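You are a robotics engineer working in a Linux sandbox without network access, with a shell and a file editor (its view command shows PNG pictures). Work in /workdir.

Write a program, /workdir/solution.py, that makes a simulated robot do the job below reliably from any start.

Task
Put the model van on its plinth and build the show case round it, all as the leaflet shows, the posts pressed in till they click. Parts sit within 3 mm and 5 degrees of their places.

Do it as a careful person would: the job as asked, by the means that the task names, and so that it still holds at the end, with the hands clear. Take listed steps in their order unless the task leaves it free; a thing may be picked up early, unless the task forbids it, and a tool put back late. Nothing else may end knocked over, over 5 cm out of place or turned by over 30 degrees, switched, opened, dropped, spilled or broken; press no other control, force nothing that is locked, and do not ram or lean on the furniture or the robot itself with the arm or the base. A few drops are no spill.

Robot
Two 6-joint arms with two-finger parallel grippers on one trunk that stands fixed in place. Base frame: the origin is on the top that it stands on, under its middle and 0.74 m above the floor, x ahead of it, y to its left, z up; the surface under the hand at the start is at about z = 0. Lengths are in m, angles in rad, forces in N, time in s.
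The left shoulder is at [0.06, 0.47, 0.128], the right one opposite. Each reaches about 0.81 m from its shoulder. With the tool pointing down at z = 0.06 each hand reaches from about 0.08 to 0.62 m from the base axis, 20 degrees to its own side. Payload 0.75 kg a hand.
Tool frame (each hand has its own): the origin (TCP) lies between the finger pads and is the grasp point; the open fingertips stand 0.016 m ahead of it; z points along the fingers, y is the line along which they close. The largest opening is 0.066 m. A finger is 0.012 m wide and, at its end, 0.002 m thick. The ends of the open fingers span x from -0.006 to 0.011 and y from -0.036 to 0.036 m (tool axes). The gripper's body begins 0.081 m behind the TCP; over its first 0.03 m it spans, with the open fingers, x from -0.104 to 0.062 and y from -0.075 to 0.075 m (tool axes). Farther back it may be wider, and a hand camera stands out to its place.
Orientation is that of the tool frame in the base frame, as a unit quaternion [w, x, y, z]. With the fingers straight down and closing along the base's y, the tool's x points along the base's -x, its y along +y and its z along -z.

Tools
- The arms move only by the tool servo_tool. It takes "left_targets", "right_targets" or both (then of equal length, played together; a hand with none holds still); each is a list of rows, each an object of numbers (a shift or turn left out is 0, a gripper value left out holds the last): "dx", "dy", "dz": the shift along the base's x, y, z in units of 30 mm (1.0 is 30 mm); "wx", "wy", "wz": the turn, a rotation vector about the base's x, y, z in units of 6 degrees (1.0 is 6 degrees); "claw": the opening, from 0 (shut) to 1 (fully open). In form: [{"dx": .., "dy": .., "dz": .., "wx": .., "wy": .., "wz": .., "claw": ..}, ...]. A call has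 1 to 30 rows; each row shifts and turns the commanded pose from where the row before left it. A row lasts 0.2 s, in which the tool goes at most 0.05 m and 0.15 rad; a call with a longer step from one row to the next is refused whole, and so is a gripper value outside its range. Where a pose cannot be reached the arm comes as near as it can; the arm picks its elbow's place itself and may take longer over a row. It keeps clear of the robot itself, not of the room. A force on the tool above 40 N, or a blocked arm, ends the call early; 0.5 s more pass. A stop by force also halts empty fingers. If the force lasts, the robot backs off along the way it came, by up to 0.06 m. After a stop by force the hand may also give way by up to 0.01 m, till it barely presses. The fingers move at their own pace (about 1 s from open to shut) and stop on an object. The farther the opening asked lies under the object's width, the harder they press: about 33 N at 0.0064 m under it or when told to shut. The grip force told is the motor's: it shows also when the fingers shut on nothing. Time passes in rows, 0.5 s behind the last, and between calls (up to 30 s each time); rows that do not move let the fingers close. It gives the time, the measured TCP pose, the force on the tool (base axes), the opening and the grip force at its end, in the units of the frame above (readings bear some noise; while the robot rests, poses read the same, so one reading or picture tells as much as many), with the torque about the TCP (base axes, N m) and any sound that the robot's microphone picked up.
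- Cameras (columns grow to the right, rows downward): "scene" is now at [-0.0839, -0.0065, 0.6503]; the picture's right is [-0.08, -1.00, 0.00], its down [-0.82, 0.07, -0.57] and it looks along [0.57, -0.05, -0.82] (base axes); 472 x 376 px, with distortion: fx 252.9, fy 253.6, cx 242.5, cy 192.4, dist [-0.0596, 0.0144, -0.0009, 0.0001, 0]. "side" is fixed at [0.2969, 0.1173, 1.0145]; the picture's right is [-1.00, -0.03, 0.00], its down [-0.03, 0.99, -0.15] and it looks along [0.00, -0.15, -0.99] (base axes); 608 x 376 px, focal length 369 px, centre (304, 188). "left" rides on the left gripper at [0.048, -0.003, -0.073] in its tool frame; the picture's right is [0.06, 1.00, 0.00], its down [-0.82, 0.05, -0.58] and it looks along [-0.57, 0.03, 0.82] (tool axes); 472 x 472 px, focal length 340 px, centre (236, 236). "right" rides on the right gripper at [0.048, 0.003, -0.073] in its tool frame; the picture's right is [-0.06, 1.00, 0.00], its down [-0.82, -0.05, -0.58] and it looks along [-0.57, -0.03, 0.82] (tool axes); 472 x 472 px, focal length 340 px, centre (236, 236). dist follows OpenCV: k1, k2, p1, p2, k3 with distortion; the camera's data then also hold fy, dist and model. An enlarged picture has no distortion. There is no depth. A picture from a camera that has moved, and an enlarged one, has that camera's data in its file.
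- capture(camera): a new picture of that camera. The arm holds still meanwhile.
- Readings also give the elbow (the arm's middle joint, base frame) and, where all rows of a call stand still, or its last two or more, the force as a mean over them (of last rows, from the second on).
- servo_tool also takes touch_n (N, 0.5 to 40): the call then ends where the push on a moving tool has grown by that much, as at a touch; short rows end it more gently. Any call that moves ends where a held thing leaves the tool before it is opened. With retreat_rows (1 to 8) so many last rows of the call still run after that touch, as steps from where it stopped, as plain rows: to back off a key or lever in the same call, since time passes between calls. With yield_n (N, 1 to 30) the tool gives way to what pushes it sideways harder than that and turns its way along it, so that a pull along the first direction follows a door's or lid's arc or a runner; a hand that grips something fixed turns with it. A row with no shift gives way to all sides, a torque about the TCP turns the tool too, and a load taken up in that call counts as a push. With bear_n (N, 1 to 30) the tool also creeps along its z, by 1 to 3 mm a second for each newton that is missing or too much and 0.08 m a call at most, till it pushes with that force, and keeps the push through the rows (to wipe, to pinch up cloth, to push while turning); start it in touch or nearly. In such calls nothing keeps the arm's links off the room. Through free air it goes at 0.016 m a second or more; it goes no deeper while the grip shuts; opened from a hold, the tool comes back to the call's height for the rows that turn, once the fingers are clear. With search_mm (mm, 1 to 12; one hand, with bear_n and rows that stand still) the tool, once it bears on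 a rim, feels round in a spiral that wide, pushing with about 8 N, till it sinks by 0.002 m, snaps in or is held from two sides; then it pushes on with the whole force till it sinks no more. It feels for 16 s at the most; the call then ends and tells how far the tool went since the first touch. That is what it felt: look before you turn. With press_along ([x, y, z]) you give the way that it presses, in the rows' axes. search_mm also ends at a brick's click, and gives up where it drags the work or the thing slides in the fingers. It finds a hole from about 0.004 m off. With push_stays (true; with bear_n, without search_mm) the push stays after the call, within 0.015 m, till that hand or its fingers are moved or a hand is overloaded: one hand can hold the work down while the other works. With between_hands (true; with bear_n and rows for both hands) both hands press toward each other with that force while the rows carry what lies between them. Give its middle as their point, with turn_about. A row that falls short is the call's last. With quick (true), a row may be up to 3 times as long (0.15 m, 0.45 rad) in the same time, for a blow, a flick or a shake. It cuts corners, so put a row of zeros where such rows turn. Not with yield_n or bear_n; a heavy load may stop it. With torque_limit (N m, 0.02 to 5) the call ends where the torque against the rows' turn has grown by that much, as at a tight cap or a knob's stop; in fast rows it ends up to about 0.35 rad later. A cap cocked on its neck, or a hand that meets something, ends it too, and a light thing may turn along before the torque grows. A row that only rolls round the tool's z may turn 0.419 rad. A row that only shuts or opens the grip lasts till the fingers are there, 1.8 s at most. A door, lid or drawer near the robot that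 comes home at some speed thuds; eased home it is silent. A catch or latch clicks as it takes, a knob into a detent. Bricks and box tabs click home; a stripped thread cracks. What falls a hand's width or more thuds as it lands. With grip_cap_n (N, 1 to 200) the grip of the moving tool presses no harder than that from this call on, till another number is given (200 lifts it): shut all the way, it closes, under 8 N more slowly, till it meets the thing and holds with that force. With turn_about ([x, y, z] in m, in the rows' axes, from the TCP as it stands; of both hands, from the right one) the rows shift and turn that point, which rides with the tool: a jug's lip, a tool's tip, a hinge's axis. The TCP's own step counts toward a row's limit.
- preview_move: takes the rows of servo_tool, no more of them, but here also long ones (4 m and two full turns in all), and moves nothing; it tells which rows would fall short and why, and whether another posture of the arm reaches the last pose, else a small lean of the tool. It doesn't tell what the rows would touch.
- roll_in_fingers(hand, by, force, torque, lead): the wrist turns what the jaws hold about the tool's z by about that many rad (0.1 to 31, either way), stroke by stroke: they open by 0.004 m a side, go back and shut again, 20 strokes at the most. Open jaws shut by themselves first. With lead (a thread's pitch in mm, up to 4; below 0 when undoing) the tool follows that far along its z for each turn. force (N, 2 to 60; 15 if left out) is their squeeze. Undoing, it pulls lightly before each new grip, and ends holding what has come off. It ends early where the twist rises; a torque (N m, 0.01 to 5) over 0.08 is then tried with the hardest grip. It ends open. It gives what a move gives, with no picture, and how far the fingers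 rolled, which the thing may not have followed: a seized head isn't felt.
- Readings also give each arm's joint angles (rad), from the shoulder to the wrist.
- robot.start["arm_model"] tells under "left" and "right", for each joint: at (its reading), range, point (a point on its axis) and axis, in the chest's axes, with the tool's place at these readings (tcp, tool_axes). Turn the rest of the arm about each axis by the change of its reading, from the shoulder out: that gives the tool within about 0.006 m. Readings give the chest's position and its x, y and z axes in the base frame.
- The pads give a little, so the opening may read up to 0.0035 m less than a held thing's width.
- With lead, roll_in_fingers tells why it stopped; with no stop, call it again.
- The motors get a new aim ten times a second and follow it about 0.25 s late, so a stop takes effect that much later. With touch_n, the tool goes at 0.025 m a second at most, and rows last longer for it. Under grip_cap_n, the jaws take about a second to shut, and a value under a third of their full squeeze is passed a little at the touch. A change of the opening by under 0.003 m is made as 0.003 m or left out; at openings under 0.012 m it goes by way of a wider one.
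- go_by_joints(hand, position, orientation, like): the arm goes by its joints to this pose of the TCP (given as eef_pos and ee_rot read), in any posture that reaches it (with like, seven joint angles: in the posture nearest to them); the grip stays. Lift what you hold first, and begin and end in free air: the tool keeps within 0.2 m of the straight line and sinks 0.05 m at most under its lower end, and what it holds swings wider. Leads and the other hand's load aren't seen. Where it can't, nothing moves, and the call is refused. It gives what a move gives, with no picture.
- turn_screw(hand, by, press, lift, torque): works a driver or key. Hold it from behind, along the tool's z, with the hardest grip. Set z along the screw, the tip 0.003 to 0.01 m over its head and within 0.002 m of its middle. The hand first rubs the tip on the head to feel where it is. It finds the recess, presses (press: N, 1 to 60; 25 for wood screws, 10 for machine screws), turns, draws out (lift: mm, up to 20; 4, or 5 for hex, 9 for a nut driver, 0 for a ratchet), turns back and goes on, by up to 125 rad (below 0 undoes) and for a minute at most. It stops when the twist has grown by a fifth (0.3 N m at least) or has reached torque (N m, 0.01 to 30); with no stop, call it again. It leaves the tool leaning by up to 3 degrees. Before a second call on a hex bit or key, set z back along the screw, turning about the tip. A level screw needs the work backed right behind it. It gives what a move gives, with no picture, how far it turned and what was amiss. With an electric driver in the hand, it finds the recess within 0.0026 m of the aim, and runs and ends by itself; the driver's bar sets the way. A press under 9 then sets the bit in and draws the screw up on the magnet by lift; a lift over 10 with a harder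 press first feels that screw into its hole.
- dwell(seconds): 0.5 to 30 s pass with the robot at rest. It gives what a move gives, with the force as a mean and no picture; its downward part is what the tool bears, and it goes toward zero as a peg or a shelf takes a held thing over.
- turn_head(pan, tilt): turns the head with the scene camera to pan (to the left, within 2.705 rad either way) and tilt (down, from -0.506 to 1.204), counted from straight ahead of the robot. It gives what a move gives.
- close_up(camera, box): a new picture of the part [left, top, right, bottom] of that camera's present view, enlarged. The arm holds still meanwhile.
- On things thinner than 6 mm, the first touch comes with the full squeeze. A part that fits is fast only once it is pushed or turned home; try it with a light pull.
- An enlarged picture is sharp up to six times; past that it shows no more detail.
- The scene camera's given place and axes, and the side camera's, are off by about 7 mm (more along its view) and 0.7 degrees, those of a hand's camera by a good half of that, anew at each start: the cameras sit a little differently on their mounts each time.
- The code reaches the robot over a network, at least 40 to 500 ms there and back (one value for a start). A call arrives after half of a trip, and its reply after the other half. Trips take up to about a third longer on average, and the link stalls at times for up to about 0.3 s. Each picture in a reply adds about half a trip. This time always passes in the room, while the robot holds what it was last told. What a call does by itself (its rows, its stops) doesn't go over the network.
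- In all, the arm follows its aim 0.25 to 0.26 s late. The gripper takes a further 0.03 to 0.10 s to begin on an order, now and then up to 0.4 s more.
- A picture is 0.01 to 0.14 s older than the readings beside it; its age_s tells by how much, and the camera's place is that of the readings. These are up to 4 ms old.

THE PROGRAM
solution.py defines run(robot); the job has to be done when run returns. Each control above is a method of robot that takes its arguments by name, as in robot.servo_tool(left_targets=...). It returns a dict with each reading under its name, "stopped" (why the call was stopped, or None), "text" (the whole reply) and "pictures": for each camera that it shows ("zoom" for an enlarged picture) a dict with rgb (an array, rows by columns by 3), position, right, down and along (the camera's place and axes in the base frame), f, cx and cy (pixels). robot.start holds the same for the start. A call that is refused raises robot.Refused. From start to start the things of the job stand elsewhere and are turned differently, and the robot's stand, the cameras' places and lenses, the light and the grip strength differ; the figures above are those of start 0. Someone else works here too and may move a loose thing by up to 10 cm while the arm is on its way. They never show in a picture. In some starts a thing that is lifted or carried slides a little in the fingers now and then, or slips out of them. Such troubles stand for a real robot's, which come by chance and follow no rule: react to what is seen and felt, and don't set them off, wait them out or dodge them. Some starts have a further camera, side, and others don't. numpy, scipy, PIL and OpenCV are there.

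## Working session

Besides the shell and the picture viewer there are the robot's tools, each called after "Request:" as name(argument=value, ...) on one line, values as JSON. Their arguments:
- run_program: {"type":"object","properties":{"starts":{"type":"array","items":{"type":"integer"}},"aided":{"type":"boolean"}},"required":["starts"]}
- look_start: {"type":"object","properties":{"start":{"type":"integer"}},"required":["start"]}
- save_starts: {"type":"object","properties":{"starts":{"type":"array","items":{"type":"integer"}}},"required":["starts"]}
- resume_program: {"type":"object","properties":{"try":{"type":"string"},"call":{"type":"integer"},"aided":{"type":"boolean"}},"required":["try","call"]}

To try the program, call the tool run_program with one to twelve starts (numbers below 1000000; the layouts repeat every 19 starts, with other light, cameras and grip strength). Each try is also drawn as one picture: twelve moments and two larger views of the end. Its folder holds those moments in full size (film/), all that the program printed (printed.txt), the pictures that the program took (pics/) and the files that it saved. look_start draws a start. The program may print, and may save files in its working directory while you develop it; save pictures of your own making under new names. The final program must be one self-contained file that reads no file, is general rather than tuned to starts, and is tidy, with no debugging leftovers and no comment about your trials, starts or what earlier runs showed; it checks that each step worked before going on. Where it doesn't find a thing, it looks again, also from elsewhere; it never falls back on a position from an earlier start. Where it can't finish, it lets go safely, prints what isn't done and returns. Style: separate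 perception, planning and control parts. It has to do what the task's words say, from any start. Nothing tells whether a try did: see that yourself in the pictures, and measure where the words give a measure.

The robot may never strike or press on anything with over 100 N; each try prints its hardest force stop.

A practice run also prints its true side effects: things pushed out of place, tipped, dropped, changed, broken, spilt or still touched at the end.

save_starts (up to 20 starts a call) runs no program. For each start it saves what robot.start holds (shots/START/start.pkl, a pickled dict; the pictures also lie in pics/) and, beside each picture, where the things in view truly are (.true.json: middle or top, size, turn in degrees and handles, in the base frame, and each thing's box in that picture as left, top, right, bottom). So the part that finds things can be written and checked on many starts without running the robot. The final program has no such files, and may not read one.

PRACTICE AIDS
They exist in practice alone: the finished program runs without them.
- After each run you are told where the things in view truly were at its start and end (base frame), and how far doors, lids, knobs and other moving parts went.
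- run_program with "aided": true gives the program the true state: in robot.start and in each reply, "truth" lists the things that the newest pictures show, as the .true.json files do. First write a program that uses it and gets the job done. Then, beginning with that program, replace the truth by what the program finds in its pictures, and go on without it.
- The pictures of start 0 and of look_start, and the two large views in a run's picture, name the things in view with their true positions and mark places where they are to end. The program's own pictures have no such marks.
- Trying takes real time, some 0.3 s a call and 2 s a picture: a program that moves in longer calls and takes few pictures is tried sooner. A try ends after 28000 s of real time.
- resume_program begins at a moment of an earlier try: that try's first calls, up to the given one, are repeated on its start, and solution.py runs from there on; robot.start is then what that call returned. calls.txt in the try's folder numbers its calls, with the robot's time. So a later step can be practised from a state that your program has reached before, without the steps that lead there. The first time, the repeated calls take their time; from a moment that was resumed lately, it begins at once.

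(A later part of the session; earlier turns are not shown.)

```bash
cd /workdir && cat src/c_track.py; cat dbg.py x2.py res.sh sm.sh lk.py
```

```text
# ======================================================================================
# Perception: fitting the models to pictures
# ======================================================================================

class View:
    """A picture without distortion, and the frame of the camera that took it."""

    def __init__(self, picture, camera):
        self.rgb = picture["rgb"].astype(np.float32)
        self.f = float(picture["f"])
        self.centre = np.array([picture["cx"], picture["cy"]], float) - 0.5
        self.size = np.array(self.rgb.shape[1::-1])
        self.camera = camera

    def pixels(self, points):
        return points[..., :2] / points[..., 2:] * self.f + self.centre

    def project(self, points):
        return self.pixels(apply(inverse(self.camera.T), points))

    def mask(self, blocks, grown=0):
        """Which pixels the blocks cover."""
        mask = np.zeros(self.size[::-1], np.uint8)
        for corners in blocks:
            seen = apply(inverse(self.camera.T), corners)
            if seen[:, 2].max() > 20 * MM:
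                seen[:, 2] = seen[:, 2].clip(20 * MM)
                cv2.fillConvexPoly(mask, cv2.convexHull(np.rint(self.pixels(seen)).astype(np.int32)), 1)
        return cv2.dilate(mask, np.ones((2 * grown + 1,) * 2)) > 0

    def rays(self, pixels):
        return np.c_[(pixels - self.centre) / self.f, np.ones(len(pixels))]

    def shows(self, pixels, margin=0):
        return ((pixels >= margin) & (pixels <= self.size - 1 - margin)).all(-1)

    def colours(self, pixels):
        grid = pixels.astype(np.float32).reshape(len(pixels), -1, 2)
        found = cv2.remap(self.rgb, grid[..., 0], grid[..., 1], cv2.INTER_LINEAR, borderMode=cv2.BORDER_REPLICATE)
        return found.reshape(pixels.shape[:-1] + (3,))


def stated_camera(picture):
    axes = np.array([picture["right"], picture["down"], picture["along"]], float).T
    return pose(picture["position"], nearest_rotation(axes))


def cast(view, bodies, pixels):
    """For each pixel, of the nearest modelled surface: depth, body's index, material and how squarely it's seen."""
    rays = view.rays(pixels)
    depth, owner, material = np.full(len(rays), np.inf), np.full(len(rays), -1), np.zeros(len(rays), int)
    facing, to_camera = np.ones(len(rays)), inverse(view.camera.T)
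    for index, body in enumerate(bodies):
        T = to_camera @ body.T
        origin, local = inverse(T)[:3, 3], rays @ T[:3, :3]
        for solid in body.shape.solids:
            corners = apply(T, solid.corners)
            if corners[:, 2].max() < 5 * MM:
                continue
            chosen = np.arange(len(rays))
            if corners[:, 2].min() > 2 * MM:
                outline = view.pixels(corners)
                chosen = np.flatnonzero(((pixels >= outline.min(0)) & (pixels <= outline.max(0))).all(1))
            if not len(chosen):
                continue
            slope = local[chosen] @ solid.normals.T
            reach = (solid.offsets - solid.normals @ origin) / np.where(np.abs(slope) < 1e-12, 1e-12, slope)
            entering = np.where(slope < 0, reach, -np.inf)
            near, far = entering.max(1), np.where(slope < 0, np.inf, reach).min(1)
            hit = (near < far) & (near > 0) & (near < depth[chosen])
            chosen = chosen[hit]
            depth[chosen], owner[chosen] = near[hit], index
            face = entering[hit].argmax(1)
            material[chosen] = np.where(solid.normals[face] @ body.T[2, :3] > 0.5, *solid.materials)
            facing[chosen] = -slope[hit, face]
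    return depth, owner, material, facing


class Edges:
    """Points on the visible model edges of some bodies in one view, with the contrast across each."""

    def __init__(self, view, bodies, wanted, spacing=5.0, band=2.0):
        self.view, self.bodies = view, bodies
        parts = [self.sample(index, spacing) for index, body in enumerate(bodies) if body in wanted]
        self.body, self.line, self.point, self.direction = (np.concatenate(column) for column in zip(*parts))
        self.project()
        if not len(self.body):
            self.contrast, self.weight = np.zeros((0, 3)), np.zeros(0)
            return
        sides = np.array([-band, -0.05, 0.05, band])
        probes = self.pixel[:, None] + sides[:, None] * self.normal[:, None]
        depth, owner, material, facing = (a.reshape(-1, 4) for a in cast(view, bodies, probes.reshape(-1, 2)))
        own = (owner[:, 1:3] == self.body[:, None]) & (np.abs(depth[:, 1:3] - self.seen[:, 2:]) < 1.5 * MM)
        open_view = depth[:, 1:3].min(1) > self.seen[:, 2] - 1.5 * MM
        trust = EDGE_TRUST[material[:, 1], material[:, 2]]
        clean = (material[:, 0] == material[:, 1]) & (material[:, 3] == material[:, 2])
        self.contrast, self.weight = CONTRAST[material[:, 1], material[:, 2]], trust
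        mirroring = (np.isin(material, (MATERIAL["post"], MATERIAL["frame side"])) & (facing < 0.2)).any(1)
        self.keep(own.any(1) & open_view & clean & ~mirroring & (trust > 0))

    def sample(self, index, spacing):
        body = self.bodies[index]
        lines = body.shape.lines
        ends = apply(inverse(self.view.camera.T) @ body.T, lines)
        depth = np.maximum(ends[..., 2], 15 * MM)
        length = np.linalg.norm(np.diff(ends[..., :2] / depth[..., None], axis=1)[:, 0], axis=1) * self.view.f
        count = np.where(ends[..., 2].max(1) > 15 * MM, np.minimum(np.round(length / spacing), 400), 0).astype(int)
        line = np.repeat(np.arange(len(lines)), count)
        share = (np.arange(len(line)) - np.repeat(np.cumsum(count) - count, count) + 0.5) / count[line]
        share = share * depth[line, 0] / (share * depth[line, 0] + (1 - share) * depth[line, 1])
        seen = ends[line, 0] + share[:, None] * (ends[line, 1] - ends[line, 0])
        inside = seen[:, 2] > 15 * MM
        inside[inside] = self.view.shows(self.view.pixels(seen[inside]), 4)
        line, share = line[inside], share[inside]
        span = lines[line, 1] - lines[line, 0]
        return (np.full(len(line), index), line + 1000 * index, lines[line, 0] + share[:, None] * span,
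                span / np.linalg.norm(span, axis=1)[:, None])

    def keep(self, chosen):
        for name, value in list(vars(self).items()):
            if isinstance(value, np.ndarray):
                setattr(self, name, value[chosen])

    def project(self):
        poses = np.array([body.T for body in self.bodies])[self.body]
        camera = self.view.camera.T
        self.world = np.einsum("nij,nj->ni", poses[:, :3, :3], self.point) + poses[:, :3, 3]
        self.seen = (self.world - camera[:3, 3]) @ camera[:3, :3]
        self.pixel = self.view.pixels(self.seen)
        along = np.einsum("nij,nj->ni", poses[:, :3, :3], self.direction) @ camera[:3, :3]
        tangent = along[:, :2] - self.seen[:, :2] * along[:, 2:] / self.seen[:, 2:]
        tangent /= np.linalg.norm(tangent, axis=1)[:, None] + 1e-12
        self.normal = np.c_[-tangent[:, 1], tangent[:, 0]]

    def slopes(self, free):
        """How far each point moves across its edge, in pixels, for a step of each free frame."""
        depth = self.seen[:, 2:]
        pull = np.c_[self.normal, -(self.normal * self.seen[:, :2]).sum(1) / depth[:, 0]] * self.view.f / depth
        pull = pull @ self.view.camera.T[:3, :3].T
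        slopes = np.zeros((len(pull), 6 * len(free)))
        for k, frame in enumerate(free):
            moves = np.array([body.rides_on(frame) for body in self.bodies], float)[self.body]
            moves -= self.view.camera.rides_on(frame)
            slopes[:, 6 * k:6 * k + 6] = moves[:, None] * np.c_[pull, np.cross(self.world - frame.T[:3, 3], pull)]
        return slopes

    def scan(self, reach):
        """Reads the picture across each edge: the expected contrast's strength, by offset."""
        step = 0.5 if reach < 12 else 1.0
        self.offsets = tuple(np.arange(-np.ceil(reach) - 2, np.ceil(reach) + 2.01, step))
        self.anchor = self.pixel.copy()
        if not len(self.body):
            self.strength = self.rise = np.zeros((0, len(self.offsets)))
            return
        tangent = np.c_[self.normal[:, 1], -self.normal[:, 0]]
        grid = (self.pixel[:, None, None] + np.array(self.offsets)[:, None, None] * self.normal[:, None, None]
                + np.arange(-1.5, 2)[:, None] * tangent[:, None, None])
        colours = self.view.colours(grid).mean(2)
        self.rise = gaussian_filter1d(np.einsum("nsc,nc->ns", colours, self.contrast), 0.8 / step, order=1) / step
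        level = gaussian_filter1d(colours.mean(2), 2.0 / step) + 20
        self.strength = np.where(self.view.shows(grid[:, :, 1], 1), self.rise / level, 0)

    def support(self):
        """Each offset's vote for being the edge, between 0 and 1."""
        return np.clip((self.strength - FAINT_EDGE) / (CLEAR_EDGE - FAINT_EDGE), 0, 1) ** 0.5 * (
            self.strength / (maximum_filter1d(self.strength, 7, axis=1) + 1e-9)).clip(0, 1) ** 2

    def match(self, reach):
        """Picks for each point the likeliest edge within reach pixels, to a fraction of a pixel."""
        self.scan(reach)
        offsets, rise = np.array(self.offsets), self.rise
        peak = np.zeros(rise.shape, bool)
        peak[:, 1:-1] = (rise[:, 1:-1] >= rise[:, :-2]) & (rise[:, 1:-1] > rise[:, 2:])
        merit = np.where(peak & (np.abs(offsets) <= reach), self.strength, 0) * np.exp(-(offsets / reach) ** 2)
        best, rows = np.clip(merit.argmax(1), 1, len(offsets) - 2), np.arange(len(rise))
        left, mid, right = (rise[rows, best + k] for k in (-1, 0, 1))
        self.target = offsets[best] + (offsets[1] - offsets[0]) * np.clip(
            0.5 * (right - left) / (2 * mid - left - right + 1e-9), -1, 1)
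        strength = np.where(merit.max(1, initial=0) > 0, self.strength[rows, best], 0)
        self.quality = np.clip((strength - FAINT_EDGE) / (CLEAR_EDGE - FAINT_EDGE), 0, 1)

    def misses(self):
        return self.target - ((self.pixel - self.anchor) * self.normal).sum(1)

    def agreement(self, chosen=None):
        """The share of points that lie on an edge of the picture, and the number of points."""
        weight = self.weight * (1 if chosen is None else np.isin(
            self.body, [k for k, body in enumerate(self.bodies) if body in chosen]))
        tolerance = 1.0 + 0.2 * MM * self.view.f / self.seen[:, 2]
        return (weight * (self.quality > 0.1) * (np.abs(self.misses()) < tolerance)).sum(), weight.sum()


FAINT_EDGE, CLEAR_EDGE = 0.012, 0.06


class Belief:
    """What is known of a frame's pose before a fit: it lies at mean in the frame anchor (or the world)."""

    def __init__(self, frame, deviation, anchor=None, mean=None, axes=None):
        self.frame, self.anchor = frame, anchor
        self.mean = inverse(self.origin()) @ frame.T if mean is None else mean
        deviation = np.asarray(deviation, float)
        self.root = np.diag(1 / deviation) if deviation.ndim == 1 else np.linalg.inv(np.linalg.cholesky(deviation))
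        if axes is not None:
            self.root = self.root @ np.kron(np.eye(2), axes.T)

    def origin(self):
        return np.eye(4) if self.anchor is None else self.anchor.T

    def rows(self, free):
        origin = self.origin()
        root = self.root @ np.kron(np.eye(2), origin[:3, :3].T)
        slopes = np.zeros((6, 6 * len(free)))
        for k, frame in enumerate(free):
            moves = float(self.frame.rides_on(frame)) - float(self.anchor is not None and self.anchor.rides_on(frame))
            block = np.eye(6)
            block[:3, 3:] = -cross_matrix(self.frame.T[:3, 3] - frame.T[:3, 3])
            slopes[:, 6 * k:6 * k + 6] = moves * block
        return root @ slopes, root @ gap(origin @ self.mean, self.frame.T)


class Fit:
    """Moves the frames that the beliefs name until the bodies' edges lie on those of the views."""

    def __init__(self, views, bodies, wanted, beliefs):
        self.views, self.bodies, self.wanted, self.beliefs = views, bodies, wanted, beliefs
        self.free = list(dict.fromkeys(belief.frame for belief in beliefs))
        self.edges, self.covariance = [], None

    def prior(self):
        slopes, misses = zip(*(belief.rows(self.free) for belief in self.beliefs))
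        return np.vstack(slopes), np.concatenate(misses)

    def step(self, step):
        for k, frame in enumerate(self.free):
            frame.T = nudged(frame.T, step[6 * k:6 * k + 6])

    def search(self, rounds=2):
        """Votes over the whole range that the beliefs allow; for starts that are many pixels off."""
        rng = np.random.default_rng(0)
        for round_ in range(rounds):
            prior, prior_miss = self.prior()
            root = np.linalg.cholesky(np.linalg.inv(prior.T @ prior)) * (1.0 if round_ == 0 else 0.4)
            tables = []
            for view in self.views:
                edges = Edges(view, self.bodies, self.wanted, spacing=6.0)
                if len(edges.body) > 4:
                    edges.keep(rng.permutation(len(edges.body))[:350])
                    slopes = edges.slopes(self.free) @ root
                    edges.scan(np.clip(3.2 * np.percentile(np.linalg.norm(slopes, axis=1), 80), 12, 90))
                    tables.append((slopes, edges.support(), edges.weight))
            if not tables:
                return self
            widest = max(np.percentile(np.linalg.norm(slopes, axis=1), 70) for slopes, _, _ in tables)
            crowd, tolerance = rng.standard_normal((2500, len(root))) * 1.1, max(widest / 5, 1.5)
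            crowd[0] = 0
            for _ in range(8):
                score = -1.0 * (((crowd @ (prior @ root).T) - prior_miss) ** 2).sum(1)
                for slopes, support, weight in tables:
                    score += self.votes(crowd @ slopes.T, support, tolerance) @ weight
                best = crowd[np.argsort(-score)[:40]]
                pairs = rng.integers(0, len(best), (3, 900))
                crowd = np.vstack([best, best[pairs[0] // 2] + 0.5 * (best[pairs[1]] - best[pairs[2]])
                                   + 0.02 * rng.standard_normal((900, len(root)))])
                tolerance = max(tolerance * 0.7, 1.2)
            self.step(root @ best[0])
        return self

    @staticmethod
    def votes(shifts, support, tolerance):
        table = gaussian_filter1d(maximum_filter1d(support, 2 * int(tolerance) + 1, axis=1), tolerance / 2, axis=1)
        table -= table.mean(1, keepdims=True)
        table[:, [0, -1]] = 0
        index = np.clip(np.rint(shifts + table.shape[1] // 2), 0, table.shape[1] - 1).astype(int)
        return table[np.arange(len(table)), index]

    def refine(self, reaches=(6, 3, 2)):
        for reach in reaches:
            self.edges = [Edges(view, self.bodies, self.wanted, spacing=4.0) for view in self.views]
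            for edges in self.edges:
                edges.match(reach)
            for cut in (reach, 0.6 * reach, 0.4 * reach, 0.4 * reach):
                slopes, misses = self.prior()
                hessian, gradient = slopes.T @ slopes, slopes.T @ misses
                for edges in self.edges:
                    slopes, misses, weight = edges.slopes(self.free), edges.misses(), self.weights(edges, cut)
                    hessian += slopes.T @ (slopes * weight[:, None])
                    gradient += slopes.T @ (misses * weight)
                self.covariance = np.linalg.inv(hessian)
                self.step(self.covariance @ gradient)
                for edges in self.edges:
                    edges.project()
        return self

    @staticmethod
    def weights(edges, cut):
        """Points of one line share that line's error, so together they count for little more than one."""
        scale = edges.view.f / edges.seen[:, 2]
        weight = edges.weight * edges.quality / (1 + (edges.misses() / (cut * 0.5 + 0.05 * MM * scale)) ** 2) ** 2
        _, line, count = np.unique(edges.line, return_inverse=True, return_counts=True)
        return weight / (0.3 ** 2 + count[line] * (0.08 ** 2 + (0.04 * MM * scale) ** 2))

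    def agreement(self, chosen=None):
        """The share of the chosen bodies' edge points that were found, and how many there were."""
        found, total = np.sum([edges.agreement(chosen) for edges in self.edges], axis=0)
        return float(found / max(total, 1e-9)), float(total)

    def uncertainty(self, frame):
        k = 6 * self.free.index(frame)
        return self.covariance[k:k + 6, k:k + 6]
# development hooks (never part of the final file)
import time,pickle,os
np.set_printoptions(suppress=True,precision=2,linewidth=220)
LOG=open('o.txt','w',buffering=1) if os.getcwd()!='/workdir' else None
import re
def log(*a): print(re.sub(r'\[ ','[',re.sub(' +',' ',' '.join(map(str,a)))).replace('. ',' ').replace('.]',']').replace('-0 ','0 ').replace(' ]',']'),file=LOG)
def mmdeg(g): return g/spread(MM,DEG)
def draw(e,sc=1):
    im=(255*(e.view.rgb[:,:,::-1].clip(0,255)/255)**0.7).astype(np.uint8); im=cv2.resize(im,None,fx=sc,fy=sc,interpolation=cv2.INTER_CUBIC)
    for p,m,q in zip(e.pixel,e.misses(),e.quality):
        c=(0,255,0) if abs(m)<0.6 else (0,255,255) if abs(m)<1.3 else (0,0,255)
        if q<0.1: c=(255,0,255)
        cv2.circle(im,tuple(np.round(((p+0.5)*sc-0.5)*16).astype(int)),8*sc,c,-1,shift=4)
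    return im
def sheet(edges,sc=1):
    ims=[draw(e,sc) for e in edges]; return np.hstack([np.pad(i,((0,472*sc-i.shape[0]),(0,0),(0,0))) for i in ims])
FITS=[]
_refine=Fit.refine
def refine(self,*a,**k):
    r=_refine(self,*a,**k); FITS.append(self); del FITS[:-12]; return r
Fit.refine=refine
NLOOK=[0]
def snap(tag):
    NLOOK[0]+=1
    if FITS and FITS[-1].edges: cv2.imwrite(f'L{NLOOK[0]:03d}_{tag}.jpg',sheet(FITS[-1].edges),[cv2.IMWRITE_JPEG_QUALITY,92])
    return NLOOK[0]
def ags(): return ' '.join(('%.2f/%d'%f.agreement()).lstrip('0') for f in FITS if f.edges)
def wrap(name):
    old=getattr(Observer,name)
    def new(self,*a,**k):
        FITS.clear(); t=time.process_time(); r=old(self,*a,**k)
        x=(self.bench.parts[-1].T if r else pose()) if name=='find' else self.bench.fixtures[-1].T if name=='find_leaflet' else a[0].camera.local if name=='find_fingers' else self.hands[0].calibration.base
        log(f'#{snap(name)}',name,getattr(a[0],'name','') if a else '',r,ags(),mmdeg(gap(x,pose())),'%.1fs'%(time.process_time()-t)); return r
    setattr(Observer,name,new)
for n in('find','find_leaflet','find_board','find_fingers'): wrap(n)
PICS=[]; LOOKS=open('looks.pkl','wb') if LOG else None
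_picture=Link.picture
def picture(self,*a): r=_picture(self,*a); PICS.append(r); return r
Link.picture=picture
_look=Observer.look
Link.settle=lambda self:None
def look(self,hands,part=None,*a,**k):
    FITS.clear(); t=time.process_time(); self.link.call('dwell',seconds=0.6); H=[h.update().T for h in hands]; P=part.local if part else None
    st=pickle.dumps(state(self)); pics=PICS[:]=[]
    r=_look(self,hands,part,*a,**k)
    if LOG: pickle.dump(dict(id=NLOOK[0]+1,state=st,hands=[h.side for h in hands],part=part and self.bench.parts.index(part),a=a,k=k,pics=PICS[:],start=NLOOK[0]<0),LOOKS); LOOKS.flush()
    s=f"#{snap((part.name if part else 'hand').replace(' ',''))} look t={self.link.reading['t']:.0f} {r} [{ags()}] "+' '.join(h.side[0]+str(mmdeg(gap(h.T,T)).round(1)) for h,T in zip(hands[:1],H))+(f" pl{mmdeg(gap(self.bench.plinth.T,pose()))[[0,1,5]].round(1)}" if k.get('scene') or a[:1]==(True,) else '')
    if part: s+=f" part{mmdeg(gap(part.local,P)).round(1)}"+(f" off{mmdeg(gap(WATCH[0].T,WATCH[1].T)).round(1)}" if WATCH else '')
    log(s); return r
Observer.look=look
_call=Link.call
def call(self,name,**a):
    r=_call(self,name,**a)
    extra=[l for l in r['text'].split('\n') if l and not l.startswith(('t:','left_','right_','chest','head','left joints','right joints','stops so far','stopped in'))] if name not in('close_up','capture') else []
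    if extra or r['stopped']: log('   !!',name,'t=%.0f'%r['t'],r['stopped'],[e[:200] for e in extra])
    return r
Link.call=call
class Recorder:
    def __init__(s,robot):
        s.robot=robot; s.start=robot.start; s.Refused=robot.Refused; s.f=open('rec.pkl','wb'); pickle.dump(robot.start,s.f)
    def __getattr__(s,name):
        def f(**a):
            r=getattr(s.robot,name)(**a); NCALL[0]+=1; pickle.dump((name,a,r),s.f); s.f.flush(); return r
        return f
def recorded(robot): return robot if getattr(type(robot),'replaying',False) else Recorder(robot)

LINK=[None]; NCALL=[0]; TRACE=[True]
_send=Arm.send
def send(self,steps,opening=None,**o):
    before=self.hand.update().T; r=_send(self,steps,opening,**o); tot=np.sum(steps,0); h=self.hand
    if TRACE[0]: log(f"  c{NCALL[0]} {h.side[0]} n{len(steps)} cmd{mmdeg(tot).round(1)} did{mmdeg(gap(h.T,before)).round(1)} F{np.array(h.read('wrist_force')).round(0)} op{h.read('opening')*1e3:.1f}",o or '',(f"off{mmdeg(gap(WATCH[0].T,WATCH[1].T)).round(1)}" if WATCH else ''))
    return r
Arm.send=send
WATCH=[]
def state(e):
    B=e.bench
    return dict(n=NCALL[0],scene=e.cameras['scene'].T,tools=dict(e.link.tools),reading={k:v for k,v in e.link.reading.items() if k!='pictures'},
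        hands=[(h.camera.local,{k:v for k,v in vars(h.calibration).items() if k!='kinematics'}) for h in e.hands],
        leaflet=[f.T for f in B.fixtures[2:]],plinth=B.plinth.T,places=[p.part and B.parts.index(p.part) for p in B.places],extra=[{k:v for k,v in vars(p).items() if isinstance(v,bool)} for p in B.places],
        parts=[(p.kind.name,p.local,p.installed,p.parent and getattr(p.parent,'side','plinth'),p.grip) for p in B.parts])
def restore(b,st):
    b.eyes.cameras['scene'].local=st['scene']
    for h,(c,v) in zip(b.hands,st['hands']): h.camera.local=c; vars(h.calibration).update(v); h.update()
    b.bench.fixtures[2:]=[Body('leaflet',LEAFLET,T) for T in st['leaflet']]; b.bench.parts=[]; b.bench.plinth.local=st['plinth']
    for name,T,inst,par,*grip in st['parts']:
        p=Part({k.name:k for _,k,_ in LEAFLET_ORDER}[name],T); p.installed=inst; p.grip=grip[0] if grip else inverse(T); p.parent={'plinth':b.bench.plinth,**{h.side:h for h in b.hands}}.get(par); b.bench.parts.append(p)
    for p,k,e in zip(b.bench.places,st['places'],st['extra']): p.part=None if k is None else b.bench.parts[k]; vars(p).update(e)
def save(b,tag): pickle.dump(state(b.eyes),open(f'state_{NCALL[0]}.pkl','wb')); log('== saved',tag,'at call',NCALL[0])
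def load(robot,run_dir,n):
    st=pickle.load(open(f'/workdir/runs/{run_dir}/state_{n}.pkl','rb')); NCALL[0]=n
    robot.start=pickle.load(open(f'/workdir/runs/{run_dir}/rec.pkl','rb')); b=Builder(robot)
    if isinstance(robot,Recorder): robot.f.seek(0); robot.f.truncate(); pickle.dump(robot.start,robot.f)
    b.link.call('dwell',seconds=0.5); restore(b,st); return b
def hook(name,before=None,after=None):
    old=getattr(Builder,name)
    def new(self,*a,**k):
        if before: before(self,*a,**k)
        try: r=old(self,*a,**k)
        except Trouble as e: log('TROUBLE in',name,e); raise
        if after: after(self,r,*a,**k)
        return r
    setattr(Builder,name,new)
def _pick(b,tr): WATCH.clear(); log('PICK',tr.part.name,tr.hand.side,'cost %.1f'%tr.cost,'from',(tr.part.T[:3,3]*1e3).round(),'toolz',(tr.goal.T@tr.grip)[:3,2])
def _put(b,h,part,goal,*a,**k): WATCH[:]=[part,goal]
def _press(b,place): WATCH[:]=[place.part,Frame(nearest_twin(POST,place.T,place.part.T))]; log('PRESS',place.name)
def _end(b,r,place):
    if WATCH: log('END',place.name,place.done(),'t=%.0f'%b.link.reading['t'],mmdeg(gap(WATCH[0].T,WATCH[1].T)).round(1)); WATCH.clear(); save(b,'done')
hook('survey',after=lambda b,r:save(b,'survey')); hook('pick',_pick); hook('put',_put); hook('install',after=_end); hook('press',_press,_end); hook('audit',lambda b:(WATCH.clear(),log('AUDIT')),lambda b,r:save(b,'audit')); hook('recover',lambda b:(WATCH.clear(),log('RECOVER')))
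_run=run
def run(robot): _run(recorded(robot))
exec(open('/workdir/dbg.py').read())
#!/bin/bash
# res.sh RUN CALL : builds a solution.py that resumes from a saved state
cat > /tmp/res.py <<EOF
exec(open('/workdir/dbg.py').read())
def run(robot):
    b=load(recorded(robot),'$1',$2)
    ${3:-b.build()}
EOF
python build.py /tmp/res.py
#!/bin/bash
# sm.sh DIR : short summary of a try
grep -E '^(PICK|END|PRESS|TROUBLE in (pick|put|press|audit|recover|hand)|RECO|AUDIT| !!|#[0-9]+ find )' runs/$1/o.txt | sed -E 's/; the commanded pose is now the measured one//; s/ toolz.*//; s/servo_tool //' | cut -c1-${2:-130}
"""lk.py DIR ids... : runs recorded looks again with the present sources (overlays in rp/)."""
import sys,os,pickle,build
d=os.path.abspath(sys.argv[1]); ids=eval('['+sys.argv[2]+']') if len(sys.argv)>2 else None
os.makedirs('/workdir/lk',exist_ok=True); os.system('rm -f /workdir/lk/*'); os.chdir('/workdir/lk')
G={'__name__':'s'}; exec(build.source()+open('/workdir/dbg.py').read(),G)
start=pickle.load(open((sys.argv[3] if len(sys.argv)>3 else d)+'/rec.pkl','rb')) if len(sys.argv)<=3 else pickle.load(open('/workdir/'+sys.argv[3]+'/rec.pkl','rb'))
class R:
    Refused=Exception
    def dwell(s,seconds): return b.link.reading
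    def close_up(s,camera,box): return {'pictures':{'zoom':s.pics.pop(0)},'text':''}
R.start=start; f=open(d+'/looks.pkl','rb'); r=R(); b=G['Builder'](r)
while True:
    try: L=pickle.load(f)
    except EOFError: break
    if ids and L['id'] not in ids: continue
    st=pickle.loads(L['state']); b.link.reading=st['reading']; b.link.tools=st['tools']; G['restore'](b,st); r.pics=list(L['pics']); G['NLOOK'][0]=L['id']-1
    H={h.side:h for h in b.hands}
    b.eyes.look([H[s] for s in L['hands']],None if L['part'] is None else b.bench.parts[L['part']],*L['a'],**L['k'])
print(open('o.txt').read())
```

```bash
cd /workdir && ./sm.sh 021_start5 | head -70; grep -n -A14 '^AUDIT' runs/021_start5/o.txt | grep -v -- '- c' | cut -c1-170 | head -60
```

```text
#3 find van True .71/126 .71/126 [184.09 311.31 -0.98 -5 5.39 -103.25] 0.7s
#4 find lid True .92/373 .91/373 [-123.18 213.93 9.11 -0.01 0.06 122.74] 0.6s
PICK van left cost 2.6 from [184 311 -1]
END van True t=75 [0.6 -1.4 0.2 -0.3 0.1 0.2]
PICK post left cost 2.2 from [90 311 9]
END back right post False t=182 [0.3 0 1.9 0.2 -0.1 -0.2]
PRESS back right post
 !! t=222 None ['heard: snap']
END back right post True t=226 [0.1 -0.1 0.6 -0.2 -0.1 0.2]
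PICK post left cost 1.0 from [90 161 9]
END front right post False t=294 [0.1 0 1.7 -0.2 0 0.1]
PRESS front right post
 !! t=330 None ['heard: snap']
END front right post True t=335 [0.2 -0.1 0.9 -0.2 -0.4 0.1]
PICK post left cost 0.2 from [90 261 9]
END back left post False t=387 [0.1 0.6 1.5 0.2 -0.1 0]
PRESS back left post
 !! t=423 None ['heard: snap']
END back left post True t=427 [0.3 0.4 0.3 0.2 -0.1 0.1]
PICK post left cost 0.1 from [90 211 9]
END front left post False t=474 [-0.1 0.3 1.7 0.1 -0.1 0.1]
PRESS front left post
 !! t=504 None ['heard: snap']
END front left post True t=509 [0.1 0.3 0.6 0.1 -0.1 0]
AUDIT
PICK long pane right cost 0.8 from [30 -236 9]
END back pane True t=575 [0.5 -0.1 -0.5 -0.3 -0.1 0.1]
PICK short pane right cost 3.4 from [-58 -300 9]
END left pane True t=658 [0.8 0.1 -0.2 -0.8 0.2 0]
PICK short pane right cost 0.6 from [-58 -178 9]
END right pane True t=725 [-0.9 0.3 2.2 -1.6 1 -2.4]
PICK long pane right cost 0.1 from [115 -236 9]
END front pane True t=798 [0.7 0.5 1.1 0 -0.8 0.1]
AUDIT
PICK long pane right cost 1.2 from [50 4 27]
TROUBLE in pick it isn't where it was
RECOVER
AUDIT
PICK long pane right cost 1.2 from [50 4 28]
TROUBLE in pick it isn't where it was
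RECOVER
AUDIT
PICK long pane right cost 1.2 from [50 4 28]
TROUBLE in pick it isn't where it was
RECOVER
AUDIT
PICK long pane right cost 1.2 from [50 4 28]
TROUBLE in pick it isn't where it was
RECOVER
AUDIT
PICK long pane right cost 1.2 from [50 4 28]
TROUBLE in pick it isn't where it was
RECOVER
AUDIT
PICK long pane right cost 1.1 from [50 4 28]
TROUBLE in pick it isn't where it was
RECOVER
AUDIT
PICK long pane right cost 1.1 from [49 4 28]
TROUBLE in pick it isn't where it was
RECOVER
AUDIT
431:AUDIT
433-#60 look t=516 True [1.00/255 .99/271 .90/381 .94/503 .95/1409] l[-0.1 -0.2 0.8 0 -0.2 0] pl[-0.4 0.2 0] part[-0.1 0 0.2 0.1 0 -0.1]
434-== saved audit at call 546
435-PICK long pane right cost 0.8 from [30 -236 9] toolz [0 0.21 -0.98]
437-#61 look t=521 True [.93/581 .97/61 .93/642] r[0.8 -0.6 -1.1 0.2 0.1 0.3] part[0.1 0 0 0 0.1 0.2]
439-#62 look t=524 True [.98/440 .98/66 .98/506] r[-0.1 0.1 -0.4 0 0 -0.1] part[0 0 0 0 0 0]
--
653:AUDIT
655-#89 look t=808 True [.83/590 .83/590 .83/590 .99/281 .76/490 .84/455 .84/456 .84/456 .84/456 .84/1815] l[0.2 -0.1 0.2 0 -0.1 0] pl[-1.8 1.6 0.7] part[0 -0.1 0 0 -0.1 
656-#90 look t=813 True [.80/625 .80/625 .80/625 .99/309 .81/748 .68/209 .66/207 .67/218 .98/219 .86/1903] l[0.1 -0.1 0 0 0 0] pl[-1.7 1.6 0.7] part[5.9 1.7 0.9 1 -6.2 0.
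657-#91 look t=817 True [.81/624 .81/624 .81/624 .98/349 .86/721 .67/208 .98/221 .88/1907] r[0.5 -0.1 -0.1 0 -0.1 0] pl[-1.7 1.6 0.8] part[0.3 -0.2 -0.5 -0.1 0.2 -0.2]
658-#92 look t=821 True [.84/798 .84/798 .84/797 1.00/300 .83/840 .65/178 .65/166 .97/182 .87/2121] l[0.1 -0.2 0.2 0 -0.1 0] pl[-1.8 1.6 0.7] part[-0.6 -1.2 1.5 -1.2 -0.4
659-#93 look t=826 True [.84/799 .84/799 .84/798 1.00/299 .97/521 .71/184 .42/185 .99/188 .92/1811] l[0.1 -0.2 0 0 0 0] pl[-1.8 1.6 0.8] part[-0.4 -1.3 -1 -0.1 -1.3 1.9]
660-#94 look t=830 True [.89/625 .89/625 .89/626 .99/313 .96/725 .76/187 .70/189 .70/189 .70/187 .93/1850] l[0.2 -0.1 0.1 0 0 0.1] pl[-1.8 1.6 0.7] part[-0.2 -0.2 -0.1 0 
661-== saved audit at call 847
662-PICK long pane right cost 1.2 from [50 4 27] toolz [0 0.21 -0.98]
664-#95 look t=839 False [.91/436 1.00/4 1.00/4 .84/9 .91/436] r[-0.3 0.1 -0.4 0 0 -0.1] part[0 0 0 0 0 -0]
665-TROUBLE in pick it isn't where it was
666-TROUBLE in install it isn't where it was
667-RECOVER
--
672:AUDIT
673-#97 look t=852 True [.90/420 .90/420 .90/420 .99/284 .99/511 .84/459 .84/459 .84/459 .84/460 .93/1856] l[0.1 -0.1 0 0 0 0] pl[-1.8 1.7 0.7] part[0 0 0 0 0.1 0]
674-#98 look t=856 True [.83/618 .83/618 .83/619 .99/304 .99/835 .64/185 .93/186 .93/187 .93/187 .94/2126] l[0 -0.1 0 0 0 0] pl[-1.7 1.7 0.7] part[-0.1 0 0 -0.1 0 -0.1]
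675-#99 look t=861 True [.83/621 .84/621 .84/622 1.00/301 .98/517 .71/182 .99/184 .93/1804] l[0 -0.1 0 0 0 0] pl[-1.7 1.7 0.8] part[0.2 -0.1 0 0 0.1 0]
676-#100 look t=864 True [.85/446 .85/446 .85/447 .99/314 .98/712 .78/190 .72/190 .71/190 .71/190 .93/1846] l[0 -0.1 0 0 0 0] pl[-1.7 1.7 0.7] part[0 -0.1 0 0 0 0]
677-== saved audit at call 873
678-PICK long pane right cost 1.2 from [50 4 28] toolz [0 0.21 -0.98]
680-#101 look t=873 False [.93/424 1.00/5 1.00/5 1.00/5 .93/424] r[-0.3 0.4 0 0 0.1 -0.1] part[0 0 0 0 0 0]
681-TROUBLE in pick it isn't where it was
682-TROUBLE in install it isn't where it was
683-RECOVER
--
688:AUDIT
689-#103 look t=886 True [.90/419 .90/419 .90/419 .99/284 .98/504 .85/459 .85/459 .85/459 .85/459 .93/1849] l[0 -0.1 0 0 0 0] pl[-1.8 1.7 0.7] part[0 0 0 0 0 0]
690-#104 look t=891 True [.83/617 .83/617 .84/618 1.00/305 .99/836 .62/186 .93/187 .92/187 .92/187 .94/2128] l[0 0 0 0 0 0] pl[-1.7 1.7 0.7] part[0 -0.1 0 -0.1 0 0]
691-#105 look t=895 True [.84/620 .84/621 .84/621 .99/302 .98/539 .71/180 .98/182 .93/1826] l[0 0 0 0 0 0] pl[-1.7 1.7 0.7] part[0 0 0 0 0 -0]
692-#106 look t=899 True [.84/446 .84/446 .84/447 .99/313 .98/708 .79/190 .73/192 .73/192 .73/192 .93/1843] l[0 0 0 0 0 -0] pl[-1.7 1.7 0.7] part[0 0 0 0 0 0]
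693-== saved audit at call 899
694-PICK long pane right cost 1.2 from [50 4 28] toolz [0 0.21 -0.98]
696-#107 look t=908 False [.92/433 1.00/4 1.00/4 1.00/5 .92/433] r[-0.1 0.2 -0.4 0 0.1 -0.1] part[0 0 0 0 0 0]
697-TROUBLE in pick it isn't where it was
698-TROUBLE in install it isn't where it was
699-RECOVER
--
704:AUDIT
705-#109 look t=920 True [.91/419 .91/419 .91/419 .99/284 .98/504 .85/449 .85/448 .85/449 .85/449 .93/1840] l[0 0 0 0 0 -0] pl[-1.7 1.7 0.7] part[0 0 0 0 0 0]
706-#110 look t=925 True [.84/617 .84/618 .84/618 .99/303 .99/838 .61/186 .94/187 .95/187 .94/2129] l[0 0 0 0 0 0] pl[-1.7 1.7 0.7] part[0 -0.1 0 0 0 0.1]
707-#111 look t=929 True [.83/620 .83/621 .83/621 .99/302 .98/537 .71/178 .99/182 .93/1822] l[0 0 0 0 0 0] pl[-1.7 1.7 0.7] part[0 0 0 0 0 0.1]
708-#112 look t=933 True [.85/446 .85/447 .85/447 .99/312 .98/703 .80/192 .72/194 .72/195 .72/195 .93/1836] l[0 0 0 0 0 0] pl[-1.7 1.7 0.7] part[0 0 0 0 0 0]
709-== saved audit at call 925
710-PICK long pane right cost 1.2 from [50 4 28] toolz [0 0.21 -0.98]
712-#113 look t=942 False [.92/426 1.00/4 1.00/4 .86/8 .92/426] r[0 -0.2 0 0 0.1 -0.1] part[0 0 0 0 0 0]
713-TROUBLE in pick it isn't where it was
714-TROUBLE in install it isn't where it was
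715-RECOVER
--
720:AUDIT
721-#115 look t=955 True [.90/419 .90/421 .90/419 .99/284 .99/506 .85/457 .85/458 .85/458 .85/458 .93/1851] l[0 0 0 0 0 -0] pl[-1.7 1.7 0.7] part[-0.1 0 0 0 0.1 0]
722-#116 look t=960 True [.84/617 .84/618 .84/618 .99/305 .99/828 .62/183 .91/188 .91/189 .88/188 .94/2127] l[0 0 0 0 0 -0] pl[-1.7 1.7 0.7] part[0 -0.1 0 0 0 0]
```

```bash
cd /workdir && ls runs/021_start5 | grep -v '^L0[0-7]' | head -40; sed -n 555,656p runs/021_start5/o.txt | cut -c1-210 | grep -v 'n1 cmd' 
```

```text
L080_shortpane.jpg
L081_shortpane.jpg
L082_longpane.jpg
L083_longpane.jpg
L084_longpane.jpg
L085_longpane.jpg
L086_longpane.jpg
L087_longpane.jpg
L088_longpane.jpg
L089_van.jpg
L090_longpane.jpg
L091_longpane.jpg
L092_shortpane.jpg
L093_shortpane.jpg
L094_longpane.jpg
L095_longpane.jpg
L096_longpane.jpg
L097_van.jpg
L098_shortpane.jpg
L099_shortpane.jpg
L100_longpane.jpg
L101_longpane.jpg
L102_longpane.jpg
L103_van.jpg
L104_shortpane.jpg
L105_shortpane.jpg
L106_longpane.jpg
L107_longpane.jpg
L108_longpane.jpg
L109_van.jpg
L110_shortpane.jpg
L111_shortpane.jpg
L112_longpane.jpg
L113_longpane.jpg
L114_longpane.jpg
L115_van.jpg
L116_shortpane.jpg
L117_shortpane.jpg
L118_longpane.jpg
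L119_longpane.jpg
 c701 r n2 cmd[0 0 0 0 0 0] did[0.3 0.4 -0.2 0.1 -0.1 -0.1] F[2 4 5] op1.8 
 c702 r n3 cmd[-0.3 0.3 28.1 0.1 0.1 0.2] did[-3.3 -3.9 17.7 -1.2 1 0] F[0 1 -7] op1.8 
 c703 r n2 cmd[3.3 3.9 10.4 1.2 -1 0] did[4 4.9 10.2 0.9 -0.8 -0.1] F[1 0 -8] op1.8 
 c704 r n21 cmd[59.4 95.4 71 -3 1.6 -88.2] did[59.9 98.1 76.6 -0.8 -3.3 -88.8] F[-10 -13 -6] op1.8 off[3.5 -1.4 85.8 -2.4 -1.3 0.3]
#77 look t=687 True [.90/564 .90/565 .90/566 .85/420 .97/325 .75/548 .75/548 .84/549 .88/1986] r[0.6 -1.2 0.7 0 0.2 0] pl[-1.6 1.5 0.8] part[-0.8 -0.5 -0.1 0.4 -0.2 0.1] off[4.7 -2.1 87.1 -2.7 -1.3 -0.1]
#78 look t=694 True [.88/594 .88/594 .88/595 .86/414 .96/430 .84/478 .84/479 .84/479 .88/1982] r[0.1 0.1 -0.3 0 0 0.1] pl[-1.7 1.4 0.8] part[0.5 0.1 -0.1 -0.1 0 -0.1] off[-1.1 0.6 65.1 0.4 -0.1 0]
#79 look t=705 True [.88/605 .89/605 .89/605 .86/371 .96/501 .79/432 .75/437 .75/436 .90/1973] r[-0.1 0 -0.2 0 0 -0.1] pl[-1.6 1.5 0.8] part[0.1 -1.5 0.5 1.5 0 -0.1] off[0.1 -1.6 49.8 -1.6 -0.1 0.1]
#80 look t=717 True [.90/524 .90/524 .90/524 .83/248 .91/782 .65/144 .81/155 .80/154 .89/1709] r[-0.4 0.4 0 0 -0.1 0.1] pl[-1.6 1.6 0.9] part[0.3 2.2 -1.2 -1.9 0.2 0.2] off[-0.1 1.7 1.5 1.8 0.1 -0.3]
 c744 r n2 cmd[0 0 0 0 0 0] did[-1.2 2.4 -1.4 0.5 0.3 -0.1] F[2 1 5] op19.9 off[-0.1 1.7 1.5 1.8 0.1 -0.3]
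 c745 r n5 cmd[-0.2 0.3 40 0.1 0.1 0.3] did[-2.3 0.8 22.4 -1.7 1.1 0.3] F[0 1 -8] op19.9 off[-0.1 1.7 1.5 1.8 0.1 -0.3]
 c746 r n2 cmd[2.4 -0.7 17.6 1.7 -1.1 -0.3] did[2.3 -1.1 19.5 1.6 -0.9 -0.1] F[3 5 -6] op19.9 off[-0.1 1.7 1.5 1.8 0.1 -0.3]
#81 look t=725 True [.90/584 .90/583 .90/583 .90/359 .91/820 .64/169 .84/182 .85/183 .93/203 .91/1971] r[0.4 -0.2 0.3 0 0.1 -0.1] pl[-1.6 1.6 0.9] part[-0.7 -1.4 0.6 -3.5 0.9 -2.1] off[-0.9 0.3 2.2 -1.6 1 -2.4]
END right pane True t=725 [-0.9 0.3 2.2 -1.6 1 -2.4]
== saved done at call 750
PICK long pane right cost 0.1 from [115 -236 9] toolz [0 0 -1]
 c751 r n18 cmd[113.7 -155.3 8.2 1.5 -5.8 89.2] did[114.5 -155.6 9.2 2.4 0.4 88.9] F[-1 0 -5] op19.9 
#82 look t=734 True [.99/312 .99/136 .99/448] r[0 -0.8 -0.6 0.1 0.1 -0.1] part[0 0 0 0 0 -0.2]
 c754 r n4 cmd[-0.3 -0.9 -35.1 -0.6 -4.2 -0.2] did[2 -1.3 -32.3 -0.3 -4.5 0.1] F[16 8 0] op19.9 
#83 look t=738 True [.99/312 .99/82 .99/393] r[0.2 0 0.1 -0.1 0 0] part[0.2 -0.1 -0.1 -0.1 0.2 0.3]
 c768 r n2 cmd[0 0 0 0 0 0] did[-0.9 -0.4 -2.6 0 0 0] F[0 0 3] op1.8 
 c769 r n3 cmd[-0.1 0.3 28 0.1 0 0.2] did[-2.2 -3 14 -0.8 1.8 -0.2] F[2 1 -7] op1.8 
 c770 r n2 cmd[2.2 3 14 0.8 -1.8 0.2] did[1.9 3.1 12.4 0.6 -1.2 0.2] F[1 0 -8] op1.8 
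 c771 r n22 cmd[-161.8 235.4 71.7 -0.8 0 1.7] did[-155.2 241.8 80.7 0.5 -2.4 1.3] F[8 15 5] op1.8 off[7.2 5.1 88.4 0.2 -1.5 0.4]
#84 look t=756 True [.90/398 .90/398 .90/399 .85/376 .85/626 .82/371 .82/370 .83/369 .86/1773] r[-1 1.4 -0.2 0.1 -0.1 0.1] pl[-1.8 1.6 0.8] part[0.9 -0.1 -0.5 0.1 0.4 0.2] off[6.4 5.8 88.4 0 -1.7 0.4]
#85 look t=767 True [.95/267 .90/271 .84/640 .70/305 .71/303 .71/305 .84/1479] r[-0.3 -0.3 -0.1 0 0 -0.1] pl[-1.8 1.6 0.8] part[-0.2 -0.1 0.2 0 -0.1 -0.2] off[-0.9 0.1 63.7 0.3 -0.1 -0.1]
#86 look t=777 True [.92/227 .92/227 .92/226 .94/215 .84/671 .72/208 .65/229 .66/226 .86/1316] r[0.2 0 0.1 0 -0.1 -0.1] pl[-1.8 1.6 0.8] part[-0.2 0.2 0 -0.2 0.1 0] off[0.4 0.4 45.1 -0.1 0.2 0]
#87 look t=790 True [.90/123 .89/124 .88/123 .97/192 .84/630 .75/133 .75/134 .75/135 .86/1081] r[-0.1 -0.2 0.4 0 0 0.1] pl[-1.7 1.7 0.8] part[-0.2 -0.8 -0.2 0.8 0 0] off[0.7 0.7 1 0.2 -0.7 0.2]
 c816 r n2 cmd[0 0 0 0 0 0] did[-0.3 -1.2 -3.3 -0.2 0 0] F[0 2 3] op19.9 off[0.7 0.7 1 0.2 -0.7 0.2]
 c817 r n4 cmd[-0.2 0.2 40 0 0 0.3] did[-1.3 -2.6 23.2 -1.8 0.9 0.2] F[0 0 -7] op19.9 off[0.7 0.7 1 0.2 -0.7 0.2]
 c818 r n2 cmd[1.3 2.6 16.8 1.8 -1 -0.2] did[1.3 2.6 15.3 1.4 -0.8 -0.1] F[1 1 -6] op19.9 off[0.7 0.7 1 0.2 -0.7 0.2]
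#88 look t=798 True [.75/229 .75/229 .75/230 .95/353 .87/702 .60/110 .66/110 .66/111 .67/110 .85/1401] r[0.1 0 -0.3 0 0.2 0] pl[-1.7 1.6 0.8] part[0 -0.1 0 -0.2 -0.1 -0.1] off[0.7 0.5 1.1 0 -0.8 0.1]
END front pane True t=798 [0.7 0.5 1.1 0 -0.8 0.1]
== saved done at call 822
AUDIT
 c823 r n22 cmd[40.7 -379.5 138.1 37.3 -2 -6.7] did[42.1 -377.5 150.2 38 0.1 -2.3] F[10 -2 4] op66.1 
#89 look t=808 True [.83/590 .83/590 .83/590 .99/281 .76/490 .84/455 .84/456 .84/456 .84/456 .84/1815] l[0.2 -0.1 0.2 0 -0.1 0] pl[-1.8 1.6 0.7] part[0 -0.1 0 0 -0.1 0]
#90 look t=813 True [.80/625 .80/625 .80/625 .99/309 .81/748 .68/209 .66/207 .67/218 .98/219 .86/1903] l[0.1 -0.1 0 0 0 0] pl[-1.7 1.6 0.7] part[5.9 1.7 0.9 1 -6.2 0.4]
```

```bash
cd /workdir && cp runs/021_start5/L090_*.jpg pics/a.jpg && python -c "
import cv2
a=cv2.imread('pics/a.jpg'); print(a.shape); cv2.imwrite('pics/a.png',a)"
```

```text
(472, 1416, 3)
```

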